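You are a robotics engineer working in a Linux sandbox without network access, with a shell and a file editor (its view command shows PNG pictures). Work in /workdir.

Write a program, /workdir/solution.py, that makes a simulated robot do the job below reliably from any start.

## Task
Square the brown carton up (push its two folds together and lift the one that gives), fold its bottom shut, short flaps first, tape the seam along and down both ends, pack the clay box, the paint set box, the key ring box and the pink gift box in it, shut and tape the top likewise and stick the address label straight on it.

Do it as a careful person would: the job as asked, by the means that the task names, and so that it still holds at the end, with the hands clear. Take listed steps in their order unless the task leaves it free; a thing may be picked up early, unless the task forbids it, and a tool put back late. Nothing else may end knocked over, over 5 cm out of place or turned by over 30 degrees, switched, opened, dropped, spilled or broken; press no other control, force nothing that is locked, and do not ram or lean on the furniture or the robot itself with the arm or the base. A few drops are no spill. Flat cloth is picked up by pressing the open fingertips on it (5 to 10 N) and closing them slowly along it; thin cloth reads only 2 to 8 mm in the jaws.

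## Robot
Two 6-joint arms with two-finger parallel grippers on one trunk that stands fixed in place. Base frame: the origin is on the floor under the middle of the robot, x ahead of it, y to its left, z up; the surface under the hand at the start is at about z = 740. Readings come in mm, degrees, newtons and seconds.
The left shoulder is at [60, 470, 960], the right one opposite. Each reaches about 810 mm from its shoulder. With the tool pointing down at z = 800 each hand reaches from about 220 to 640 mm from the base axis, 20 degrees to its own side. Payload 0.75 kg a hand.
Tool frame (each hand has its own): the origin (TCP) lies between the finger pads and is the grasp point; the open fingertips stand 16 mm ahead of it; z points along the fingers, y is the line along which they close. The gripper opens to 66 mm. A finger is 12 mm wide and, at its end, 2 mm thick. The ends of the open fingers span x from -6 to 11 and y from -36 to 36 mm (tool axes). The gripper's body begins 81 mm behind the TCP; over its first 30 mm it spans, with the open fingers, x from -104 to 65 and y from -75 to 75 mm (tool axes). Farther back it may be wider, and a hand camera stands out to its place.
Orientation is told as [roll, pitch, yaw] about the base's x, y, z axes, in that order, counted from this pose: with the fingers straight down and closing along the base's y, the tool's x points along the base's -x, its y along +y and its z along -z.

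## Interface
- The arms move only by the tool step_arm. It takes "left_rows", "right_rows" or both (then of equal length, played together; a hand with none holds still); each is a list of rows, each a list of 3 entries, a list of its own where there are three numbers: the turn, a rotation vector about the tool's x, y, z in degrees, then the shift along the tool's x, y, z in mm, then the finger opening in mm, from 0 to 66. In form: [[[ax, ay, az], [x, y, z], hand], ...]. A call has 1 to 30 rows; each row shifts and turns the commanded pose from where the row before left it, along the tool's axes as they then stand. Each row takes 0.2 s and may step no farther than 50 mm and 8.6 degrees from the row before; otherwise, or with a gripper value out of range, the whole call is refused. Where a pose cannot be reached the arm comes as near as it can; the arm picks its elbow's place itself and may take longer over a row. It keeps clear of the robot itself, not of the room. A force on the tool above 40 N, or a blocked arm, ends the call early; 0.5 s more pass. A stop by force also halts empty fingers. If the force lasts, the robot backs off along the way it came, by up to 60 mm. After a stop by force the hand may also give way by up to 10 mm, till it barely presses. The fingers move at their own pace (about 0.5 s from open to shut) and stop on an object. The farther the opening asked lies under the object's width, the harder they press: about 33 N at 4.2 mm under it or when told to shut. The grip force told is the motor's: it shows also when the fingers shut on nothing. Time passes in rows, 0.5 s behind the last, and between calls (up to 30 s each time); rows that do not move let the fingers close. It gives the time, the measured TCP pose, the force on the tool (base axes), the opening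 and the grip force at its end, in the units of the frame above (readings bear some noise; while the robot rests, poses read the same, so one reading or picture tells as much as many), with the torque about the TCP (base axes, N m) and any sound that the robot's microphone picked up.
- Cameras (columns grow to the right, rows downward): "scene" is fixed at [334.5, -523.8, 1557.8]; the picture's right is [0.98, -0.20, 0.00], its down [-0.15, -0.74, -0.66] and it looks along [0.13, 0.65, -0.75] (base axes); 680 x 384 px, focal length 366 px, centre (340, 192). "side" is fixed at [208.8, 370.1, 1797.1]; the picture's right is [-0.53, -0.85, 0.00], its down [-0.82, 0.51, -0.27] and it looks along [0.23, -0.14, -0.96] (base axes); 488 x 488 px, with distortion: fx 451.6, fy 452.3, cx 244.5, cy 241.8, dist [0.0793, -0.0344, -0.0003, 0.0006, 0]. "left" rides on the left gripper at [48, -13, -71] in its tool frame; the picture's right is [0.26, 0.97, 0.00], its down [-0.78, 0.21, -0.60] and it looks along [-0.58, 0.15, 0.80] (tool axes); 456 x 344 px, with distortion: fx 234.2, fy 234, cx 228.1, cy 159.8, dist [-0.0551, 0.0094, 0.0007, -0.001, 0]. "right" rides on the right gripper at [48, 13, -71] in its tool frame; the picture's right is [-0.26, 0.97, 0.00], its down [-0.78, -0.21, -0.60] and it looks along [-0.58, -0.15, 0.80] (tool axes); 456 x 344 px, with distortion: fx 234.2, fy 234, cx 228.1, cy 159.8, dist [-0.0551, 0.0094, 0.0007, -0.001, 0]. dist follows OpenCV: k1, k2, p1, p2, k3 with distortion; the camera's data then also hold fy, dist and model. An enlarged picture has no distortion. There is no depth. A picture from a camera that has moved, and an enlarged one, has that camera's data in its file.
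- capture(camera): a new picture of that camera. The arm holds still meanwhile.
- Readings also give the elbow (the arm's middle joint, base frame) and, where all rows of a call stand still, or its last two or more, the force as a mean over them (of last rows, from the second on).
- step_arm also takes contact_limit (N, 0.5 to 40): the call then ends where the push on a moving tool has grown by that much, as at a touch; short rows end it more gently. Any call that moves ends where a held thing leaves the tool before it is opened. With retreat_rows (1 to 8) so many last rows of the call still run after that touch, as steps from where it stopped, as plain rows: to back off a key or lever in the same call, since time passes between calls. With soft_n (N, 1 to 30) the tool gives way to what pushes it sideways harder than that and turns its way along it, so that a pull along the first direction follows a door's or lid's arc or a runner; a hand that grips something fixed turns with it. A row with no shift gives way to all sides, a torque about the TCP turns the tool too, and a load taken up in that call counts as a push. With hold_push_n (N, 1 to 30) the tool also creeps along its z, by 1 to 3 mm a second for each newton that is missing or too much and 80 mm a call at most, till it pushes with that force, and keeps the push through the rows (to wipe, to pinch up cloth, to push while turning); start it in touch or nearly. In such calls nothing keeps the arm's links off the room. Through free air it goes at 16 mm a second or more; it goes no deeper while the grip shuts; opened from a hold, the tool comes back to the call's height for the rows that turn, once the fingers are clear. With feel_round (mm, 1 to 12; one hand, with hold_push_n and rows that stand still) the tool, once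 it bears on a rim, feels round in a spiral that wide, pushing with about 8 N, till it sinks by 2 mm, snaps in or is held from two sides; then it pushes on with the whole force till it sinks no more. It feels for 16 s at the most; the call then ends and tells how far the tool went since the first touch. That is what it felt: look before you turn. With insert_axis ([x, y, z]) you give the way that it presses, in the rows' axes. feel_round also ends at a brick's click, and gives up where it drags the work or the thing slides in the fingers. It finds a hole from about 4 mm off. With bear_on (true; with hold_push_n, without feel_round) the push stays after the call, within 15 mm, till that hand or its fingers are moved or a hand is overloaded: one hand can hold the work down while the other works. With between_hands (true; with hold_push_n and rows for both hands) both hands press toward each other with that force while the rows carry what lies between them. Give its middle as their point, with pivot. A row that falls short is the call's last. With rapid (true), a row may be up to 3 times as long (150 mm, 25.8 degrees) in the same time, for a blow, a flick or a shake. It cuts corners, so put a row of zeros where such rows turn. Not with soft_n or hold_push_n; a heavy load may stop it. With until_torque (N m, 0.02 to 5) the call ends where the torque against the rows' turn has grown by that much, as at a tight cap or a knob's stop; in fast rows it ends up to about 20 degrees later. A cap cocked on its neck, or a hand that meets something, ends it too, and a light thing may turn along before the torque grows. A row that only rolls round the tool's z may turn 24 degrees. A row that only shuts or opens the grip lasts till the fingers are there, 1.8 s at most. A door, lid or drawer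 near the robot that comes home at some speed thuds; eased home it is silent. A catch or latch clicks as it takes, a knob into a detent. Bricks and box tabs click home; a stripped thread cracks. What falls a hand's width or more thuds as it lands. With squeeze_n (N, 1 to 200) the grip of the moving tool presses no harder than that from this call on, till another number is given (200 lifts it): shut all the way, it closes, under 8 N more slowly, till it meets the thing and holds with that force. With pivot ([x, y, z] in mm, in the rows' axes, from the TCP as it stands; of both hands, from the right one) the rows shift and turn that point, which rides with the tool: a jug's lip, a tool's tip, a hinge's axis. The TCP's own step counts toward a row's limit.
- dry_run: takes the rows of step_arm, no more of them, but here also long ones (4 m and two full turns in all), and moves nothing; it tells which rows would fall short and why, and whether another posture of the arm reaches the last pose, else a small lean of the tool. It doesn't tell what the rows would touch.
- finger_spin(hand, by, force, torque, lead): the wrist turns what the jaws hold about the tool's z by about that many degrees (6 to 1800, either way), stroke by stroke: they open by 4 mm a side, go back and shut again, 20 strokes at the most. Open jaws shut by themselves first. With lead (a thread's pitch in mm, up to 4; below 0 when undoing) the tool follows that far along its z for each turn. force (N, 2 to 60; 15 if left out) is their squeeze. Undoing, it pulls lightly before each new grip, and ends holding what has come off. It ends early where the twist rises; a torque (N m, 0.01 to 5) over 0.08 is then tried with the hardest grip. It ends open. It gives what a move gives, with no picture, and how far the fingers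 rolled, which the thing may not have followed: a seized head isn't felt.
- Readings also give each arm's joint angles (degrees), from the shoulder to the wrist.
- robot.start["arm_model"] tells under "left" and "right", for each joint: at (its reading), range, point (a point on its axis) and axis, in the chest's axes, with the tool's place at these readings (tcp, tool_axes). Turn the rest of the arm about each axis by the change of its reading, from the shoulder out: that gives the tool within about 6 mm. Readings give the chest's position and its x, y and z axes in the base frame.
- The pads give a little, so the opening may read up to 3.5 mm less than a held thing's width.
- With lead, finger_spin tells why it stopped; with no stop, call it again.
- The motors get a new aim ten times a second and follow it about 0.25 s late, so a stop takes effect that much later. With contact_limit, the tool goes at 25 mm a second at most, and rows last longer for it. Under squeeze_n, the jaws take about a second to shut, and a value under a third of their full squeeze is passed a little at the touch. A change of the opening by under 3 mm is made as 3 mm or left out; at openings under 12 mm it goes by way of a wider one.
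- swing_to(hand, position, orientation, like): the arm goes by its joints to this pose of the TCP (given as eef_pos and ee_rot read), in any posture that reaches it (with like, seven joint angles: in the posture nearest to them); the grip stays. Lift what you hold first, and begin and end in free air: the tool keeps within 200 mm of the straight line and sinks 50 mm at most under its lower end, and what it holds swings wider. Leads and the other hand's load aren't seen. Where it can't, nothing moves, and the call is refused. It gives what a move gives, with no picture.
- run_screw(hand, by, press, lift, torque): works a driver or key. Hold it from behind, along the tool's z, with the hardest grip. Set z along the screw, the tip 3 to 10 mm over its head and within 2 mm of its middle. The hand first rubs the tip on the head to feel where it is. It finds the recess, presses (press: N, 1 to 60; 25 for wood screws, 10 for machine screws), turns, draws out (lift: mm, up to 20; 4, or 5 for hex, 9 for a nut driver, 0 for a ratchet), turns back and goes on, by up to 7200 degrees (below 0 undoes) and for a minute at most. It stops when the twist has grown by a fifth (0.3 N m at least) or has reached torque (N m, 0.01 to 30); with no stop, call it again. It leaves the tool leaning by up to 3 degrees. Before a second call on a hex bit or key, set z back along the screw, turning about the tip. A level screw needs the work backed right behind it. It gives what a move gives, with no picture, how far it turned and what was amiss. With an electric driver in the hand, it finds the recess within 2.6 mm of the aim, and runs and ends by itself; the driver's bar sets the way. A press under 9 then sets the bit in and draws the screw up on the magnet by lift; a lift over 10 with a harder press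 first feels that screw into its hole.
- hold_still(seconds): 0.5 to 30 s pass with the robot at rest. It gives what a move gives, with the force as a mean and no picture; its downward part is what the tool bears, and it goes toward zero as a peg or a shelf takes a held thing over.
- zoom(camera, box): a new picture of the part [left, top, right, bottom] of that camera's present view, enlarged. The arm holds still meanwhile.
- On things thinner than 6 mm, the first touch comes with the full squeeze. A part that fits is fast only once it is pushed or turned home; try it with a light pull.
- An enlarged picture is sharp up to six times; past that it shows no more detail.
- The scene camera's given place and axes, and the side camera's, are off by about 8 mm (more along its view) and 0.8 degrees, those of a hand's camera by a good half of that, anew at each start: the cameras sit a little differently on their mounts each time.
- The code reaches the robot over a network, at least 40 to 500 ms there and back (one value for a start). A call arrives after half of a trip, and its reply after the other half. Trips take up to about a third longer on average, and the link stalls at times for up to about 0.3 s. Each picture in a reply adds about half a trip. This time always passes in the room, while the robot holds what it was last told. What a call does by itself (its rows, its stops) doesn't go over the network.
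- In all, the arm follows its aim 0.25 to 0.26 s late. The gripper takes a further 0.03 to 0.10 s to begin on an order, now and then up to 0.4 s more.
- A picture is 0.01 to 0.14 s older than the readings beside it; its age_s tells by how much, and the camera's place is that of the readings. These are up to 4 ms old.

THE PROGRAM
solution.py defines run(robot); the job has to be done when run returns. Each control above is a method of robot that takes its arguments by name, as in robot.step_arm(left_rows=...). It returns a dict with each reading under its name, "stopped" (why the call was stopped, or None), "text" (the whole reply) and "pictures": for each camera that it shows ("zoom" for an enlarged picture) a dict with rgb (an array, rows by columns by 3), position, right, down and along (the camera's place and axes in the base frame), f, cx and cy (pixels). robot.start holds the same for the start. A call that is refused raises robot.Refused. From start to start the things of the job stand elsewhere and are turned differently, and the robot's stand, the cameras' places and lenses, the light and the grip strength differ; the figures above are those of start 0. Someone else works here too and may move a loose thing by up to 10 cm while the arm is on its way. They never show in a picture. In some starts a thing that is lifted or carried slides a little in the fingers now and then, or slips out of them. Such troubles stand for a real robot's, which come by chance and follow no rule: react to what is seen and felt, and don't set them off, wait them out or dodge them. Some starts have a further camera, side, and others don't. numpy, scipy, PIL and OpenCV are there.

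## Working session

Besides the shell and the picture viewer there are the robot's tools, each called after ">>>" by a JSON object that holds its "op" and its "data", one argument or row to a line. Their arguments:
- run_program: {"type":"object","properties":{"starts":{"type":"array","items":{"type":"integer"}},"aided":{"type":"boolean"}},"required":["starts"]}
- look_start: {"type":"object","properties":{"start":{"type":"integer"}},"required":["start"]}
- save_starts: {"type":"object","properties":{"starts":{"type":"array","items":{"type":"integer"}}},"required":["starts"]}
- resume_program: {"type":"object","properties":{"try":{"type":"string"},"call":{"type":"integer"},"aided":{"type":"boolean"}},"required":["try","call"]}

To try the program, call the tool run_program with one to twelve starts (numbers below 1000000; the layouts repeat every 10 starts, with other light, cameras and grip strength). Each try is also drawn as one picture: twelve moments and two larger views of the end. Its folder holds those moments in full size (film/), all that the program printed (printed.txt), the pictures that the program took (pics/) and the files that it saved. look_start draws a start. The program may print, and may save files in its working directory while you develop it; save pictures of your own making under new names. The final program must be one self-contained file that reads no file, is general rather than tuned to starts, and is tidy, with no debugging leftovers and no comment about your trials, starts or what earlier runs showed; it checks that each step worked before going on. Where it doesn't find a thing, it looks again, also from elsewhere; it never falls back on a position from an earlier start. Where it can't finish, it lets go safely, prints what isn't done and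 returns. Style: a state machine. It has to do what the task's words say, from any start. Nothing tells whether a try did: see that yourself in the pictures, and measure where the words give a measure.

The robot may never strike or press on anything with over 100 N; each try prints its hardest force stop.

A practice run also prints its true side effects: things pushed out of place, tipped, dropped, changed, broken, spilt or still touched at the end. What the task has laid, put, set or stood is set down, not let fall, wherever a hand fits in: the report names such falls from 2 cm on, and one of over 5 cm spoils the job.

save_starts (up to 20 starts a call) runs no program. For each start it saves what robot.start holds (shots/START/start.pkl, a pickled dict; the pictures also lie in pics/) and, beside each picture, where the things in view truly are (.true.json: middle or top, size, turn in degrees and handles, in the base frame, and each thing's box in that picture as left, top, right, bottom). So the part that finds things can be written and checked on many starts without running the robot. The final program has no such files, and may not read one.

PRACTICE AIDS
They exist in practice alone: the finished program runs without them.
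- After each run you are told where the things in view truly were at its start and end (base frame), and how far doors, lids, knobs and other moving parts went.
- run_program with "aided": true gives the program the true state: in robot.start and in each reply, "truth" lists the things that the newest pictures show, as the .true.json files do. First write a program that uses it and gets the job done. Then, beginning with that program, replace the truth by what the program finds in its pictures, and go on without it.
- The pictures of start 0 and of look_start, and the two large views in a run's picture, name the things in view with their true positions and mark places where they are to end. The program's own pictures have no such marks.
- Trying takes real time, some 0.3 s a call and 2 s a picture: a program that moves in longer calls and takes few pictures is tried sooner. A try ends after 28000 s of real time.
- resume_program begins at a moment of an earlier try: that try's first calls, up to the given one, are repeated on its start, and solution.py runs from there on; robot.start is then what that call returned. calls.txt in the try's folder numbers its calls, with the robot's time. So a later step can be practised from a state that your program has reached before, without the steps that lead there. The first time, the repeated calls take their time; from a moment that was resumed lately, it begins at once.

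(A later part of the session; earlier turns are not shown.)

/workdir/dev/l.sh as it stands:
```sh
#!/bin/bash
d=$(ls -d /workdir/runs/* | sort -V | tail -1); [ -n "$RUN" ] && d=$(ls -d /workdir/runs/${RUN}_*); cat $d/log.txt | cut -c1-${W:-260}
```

View /workdir/pics/m.png

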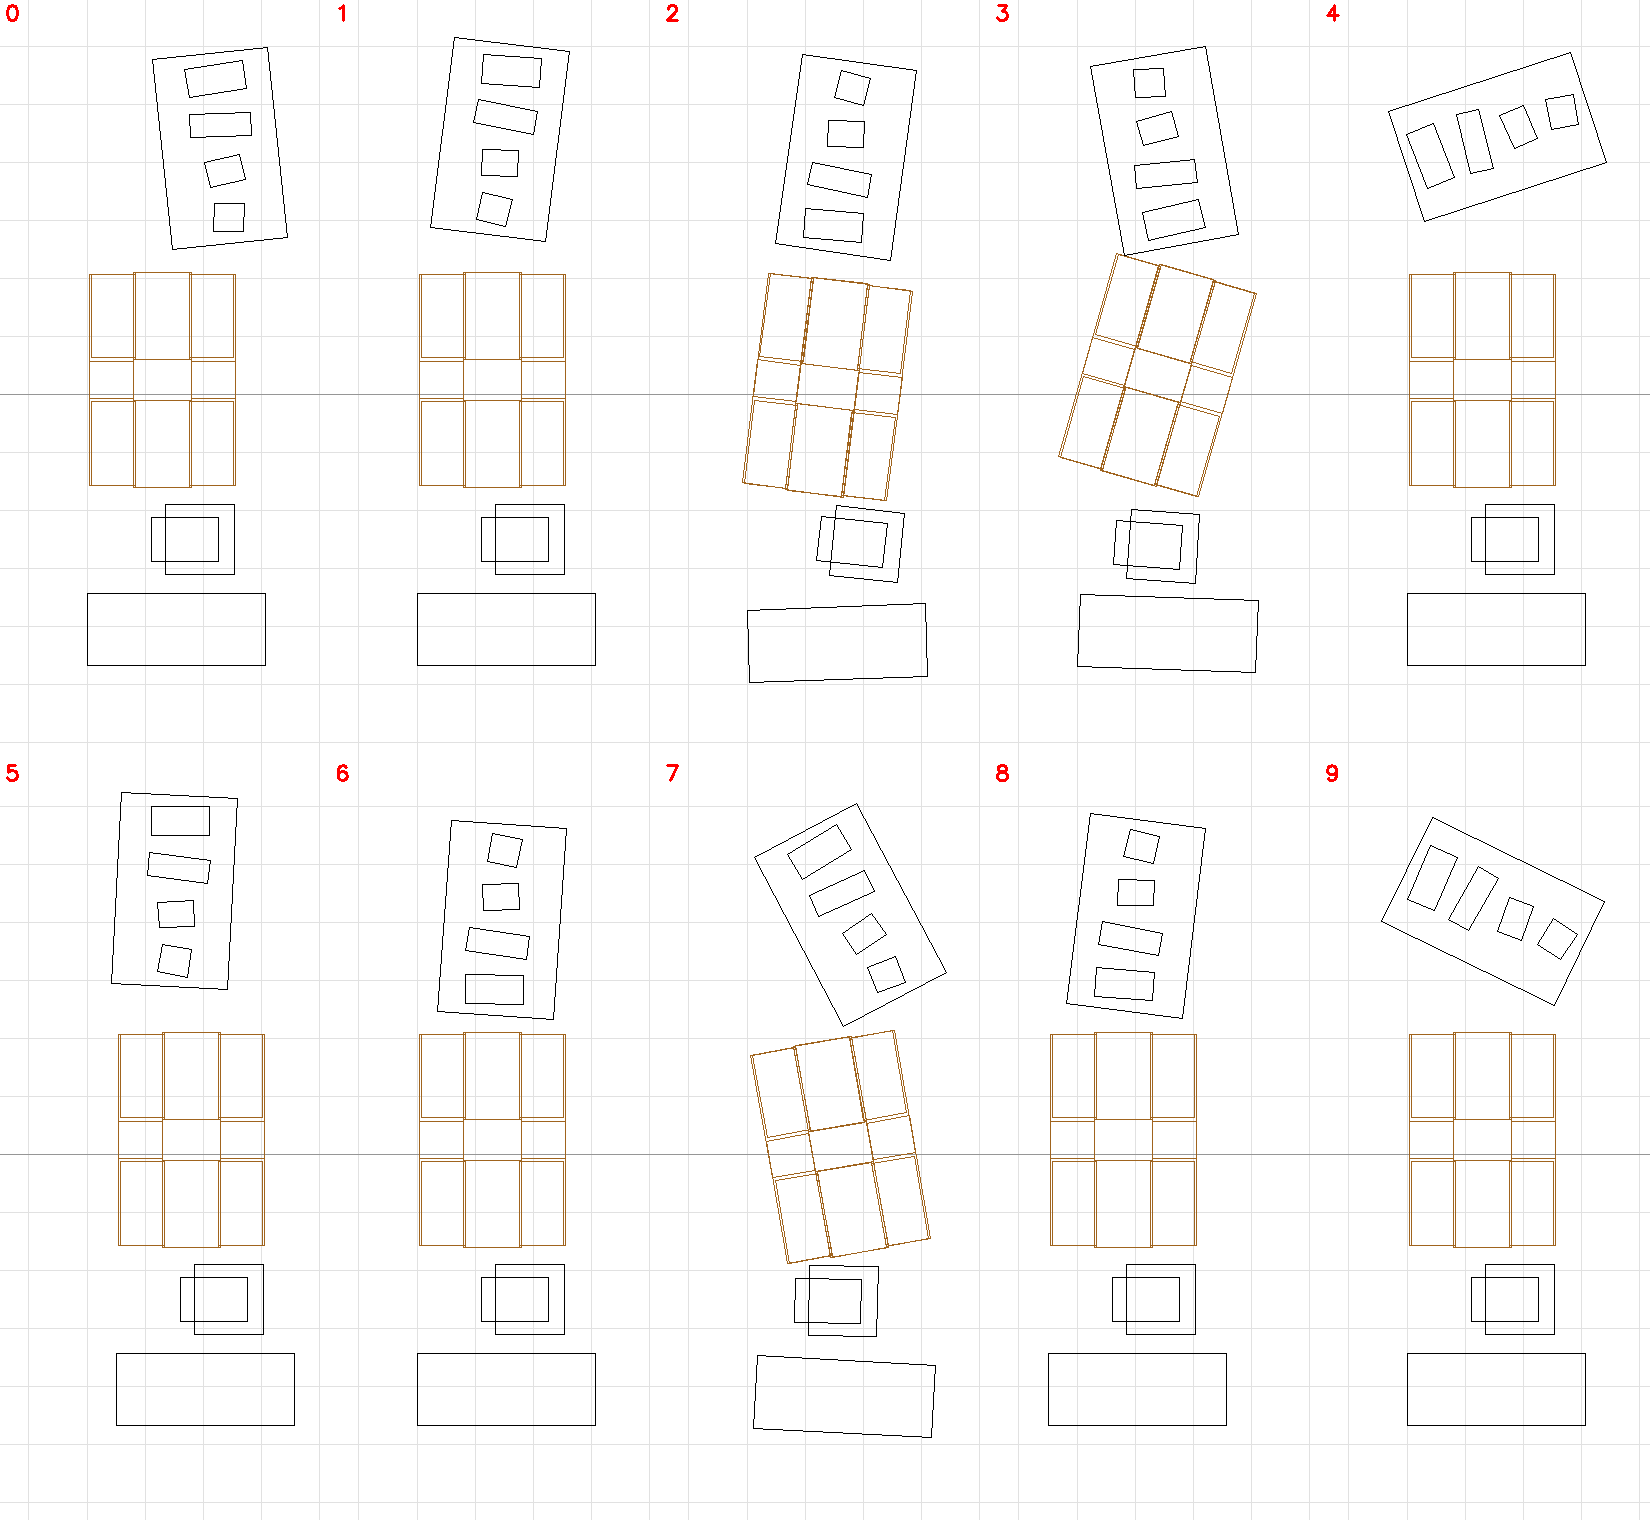

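```bash
cd /workdir/dev; RUN=085 python3 mos.py 4 456 s001_h.jpg s010_h.jpg s019_h.jpg s022_h.jpg s023_h.jpg s030_h.jpg s037_h.jpg s036_done.jpg; RUN=085 W=150 ./l.sh | grep roller | awk 'NR%2==1' | cut -c1-130
```

```text
/workdir/runs/085_start9 8 (800, 1824, 3)
432 1 off roller s -137.9 w -0.9 z -39.1 lean -57.0 slant 81.7 give -0.3 21.9 11 room 71 [  7.8  54.2  76.2 -61.1 -56.9  98.6]
437 3 z -44 f 7.5 dz 9  roller s -125.3 w -0.4 z -49.5 lean -54.5 slant 81.3 give 1.6 22.0 17 room 68 [  9.2  52.6  80.5 -57.9 -57
441 5 z -44 f 10.5 dz 15  roller s -125.0 w -2.5 z -52.4 lean -49.0 slant 81.7 give 6.3 23.2 21 room 85 [  9.9  50.1  81.8 -59.1 -
445 7 z -44 f 13.5 dz 20  roller s -124.4 w 0.1 z -44.0 lean -43.7 slant 81.5 give 11.1 24.5 22 room 107 [ 10.9  46.3  84.5 -58.4 
449 9 z -44 f 14 dz 20 RIP roller s -124.5 w 1.9 z -39.0 lean -41.9 slant 81.6 give 12.5 25.1 22 room 117 [ 11.4  44.8  85.4 -57.9
453 11 z -29 f 14 dz 18  roller s -124.5 w 0.6 z -29.5 lean -46.8 slant 81.3 give 14.0 25.5 21 room 110 [ 10.2  46.8  82.7 -59.7 -
457 13 z -29 f 14 dz 19  roller s -124.0 w -2.6 z -29.3 lean -46.5 slant 82.1 give 14.1 25.5 19 room 112 [ 10.2  46.6  82.7 -60.  
461 15 z -29 f 14 dz 19  roller s -124.5 w 0.1 z -26.5 lean -46.8 slant 81.7 give 14.2 25.6 8 room 113 [ 10.2  46.5  82.9 -59.4 -5
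465 17 z -29 f 14 dz 17  roller s -124.1 w -0.7 z -27.4 lean -46.5 slant 81.7 give 14.6 25.6 19 room 113 [ 10.2  46.5  82.9 -59.4 
471 19 over roller s -54.3 w -8.2 z 29.8 lean -0.5 slant 83.6 give -0.3 21.9 14 room 224 [ 35.1  11.6 114.2 -23.7 -40.1  19.3]
480 22 half roller s -19.5 w -0.3 z 11.1 lean -1.3 slant 84.4 give -0.4 21.9 10 room 233 [ 41.2  15.7 106.2 -18.8 -27.1  16.8]
497 25 over roller s 145.5 w 1.0 z 22.5 lean 61.4 slant 84.1 give -0.6 21.9 13 room 83 [  88.9   38.8   82.5   60.9  -48.4 -110.4]
502 27 z -13 f 6 dz 6  roller s 125.8 w -1.0 z -26.8 lean 70.8 slant 84.6 give -3.3 22.4 21 room 7 [  88.7   48.1   79.9   59.3  -
506 29 z -13 f 7.5 dz 15  roller s 126.3 w -0.3 z -15.4 lean 67.5 slant 84.2 give -5.7 23.0 21 room 28 [  88.1   45.    81.2   60.
510 31 z -13 f 10.5 dz 17  roller s 127.0 w -2.4 z -16.4 lean 63.2 slant 84.9 give -9.5 23.9 21 room 39 [  87.4   43.4   82.    60
514 33 z -28 f 11.0 dz 21  roller s 126.9 w -0.8 z -19.3 lean 56.8 slant 85.1 give -12.2 24.7 21 room 56 [  85.8   40.4   84.2   5
518 35 z -43 f 11.5 dz 16 RIP roller s 125.8 w -2.1 z -38.8 lean 51.7 slant 85.5 give -13.2 25.1 17 room 50 [  84.2   39.8   86.5 
```

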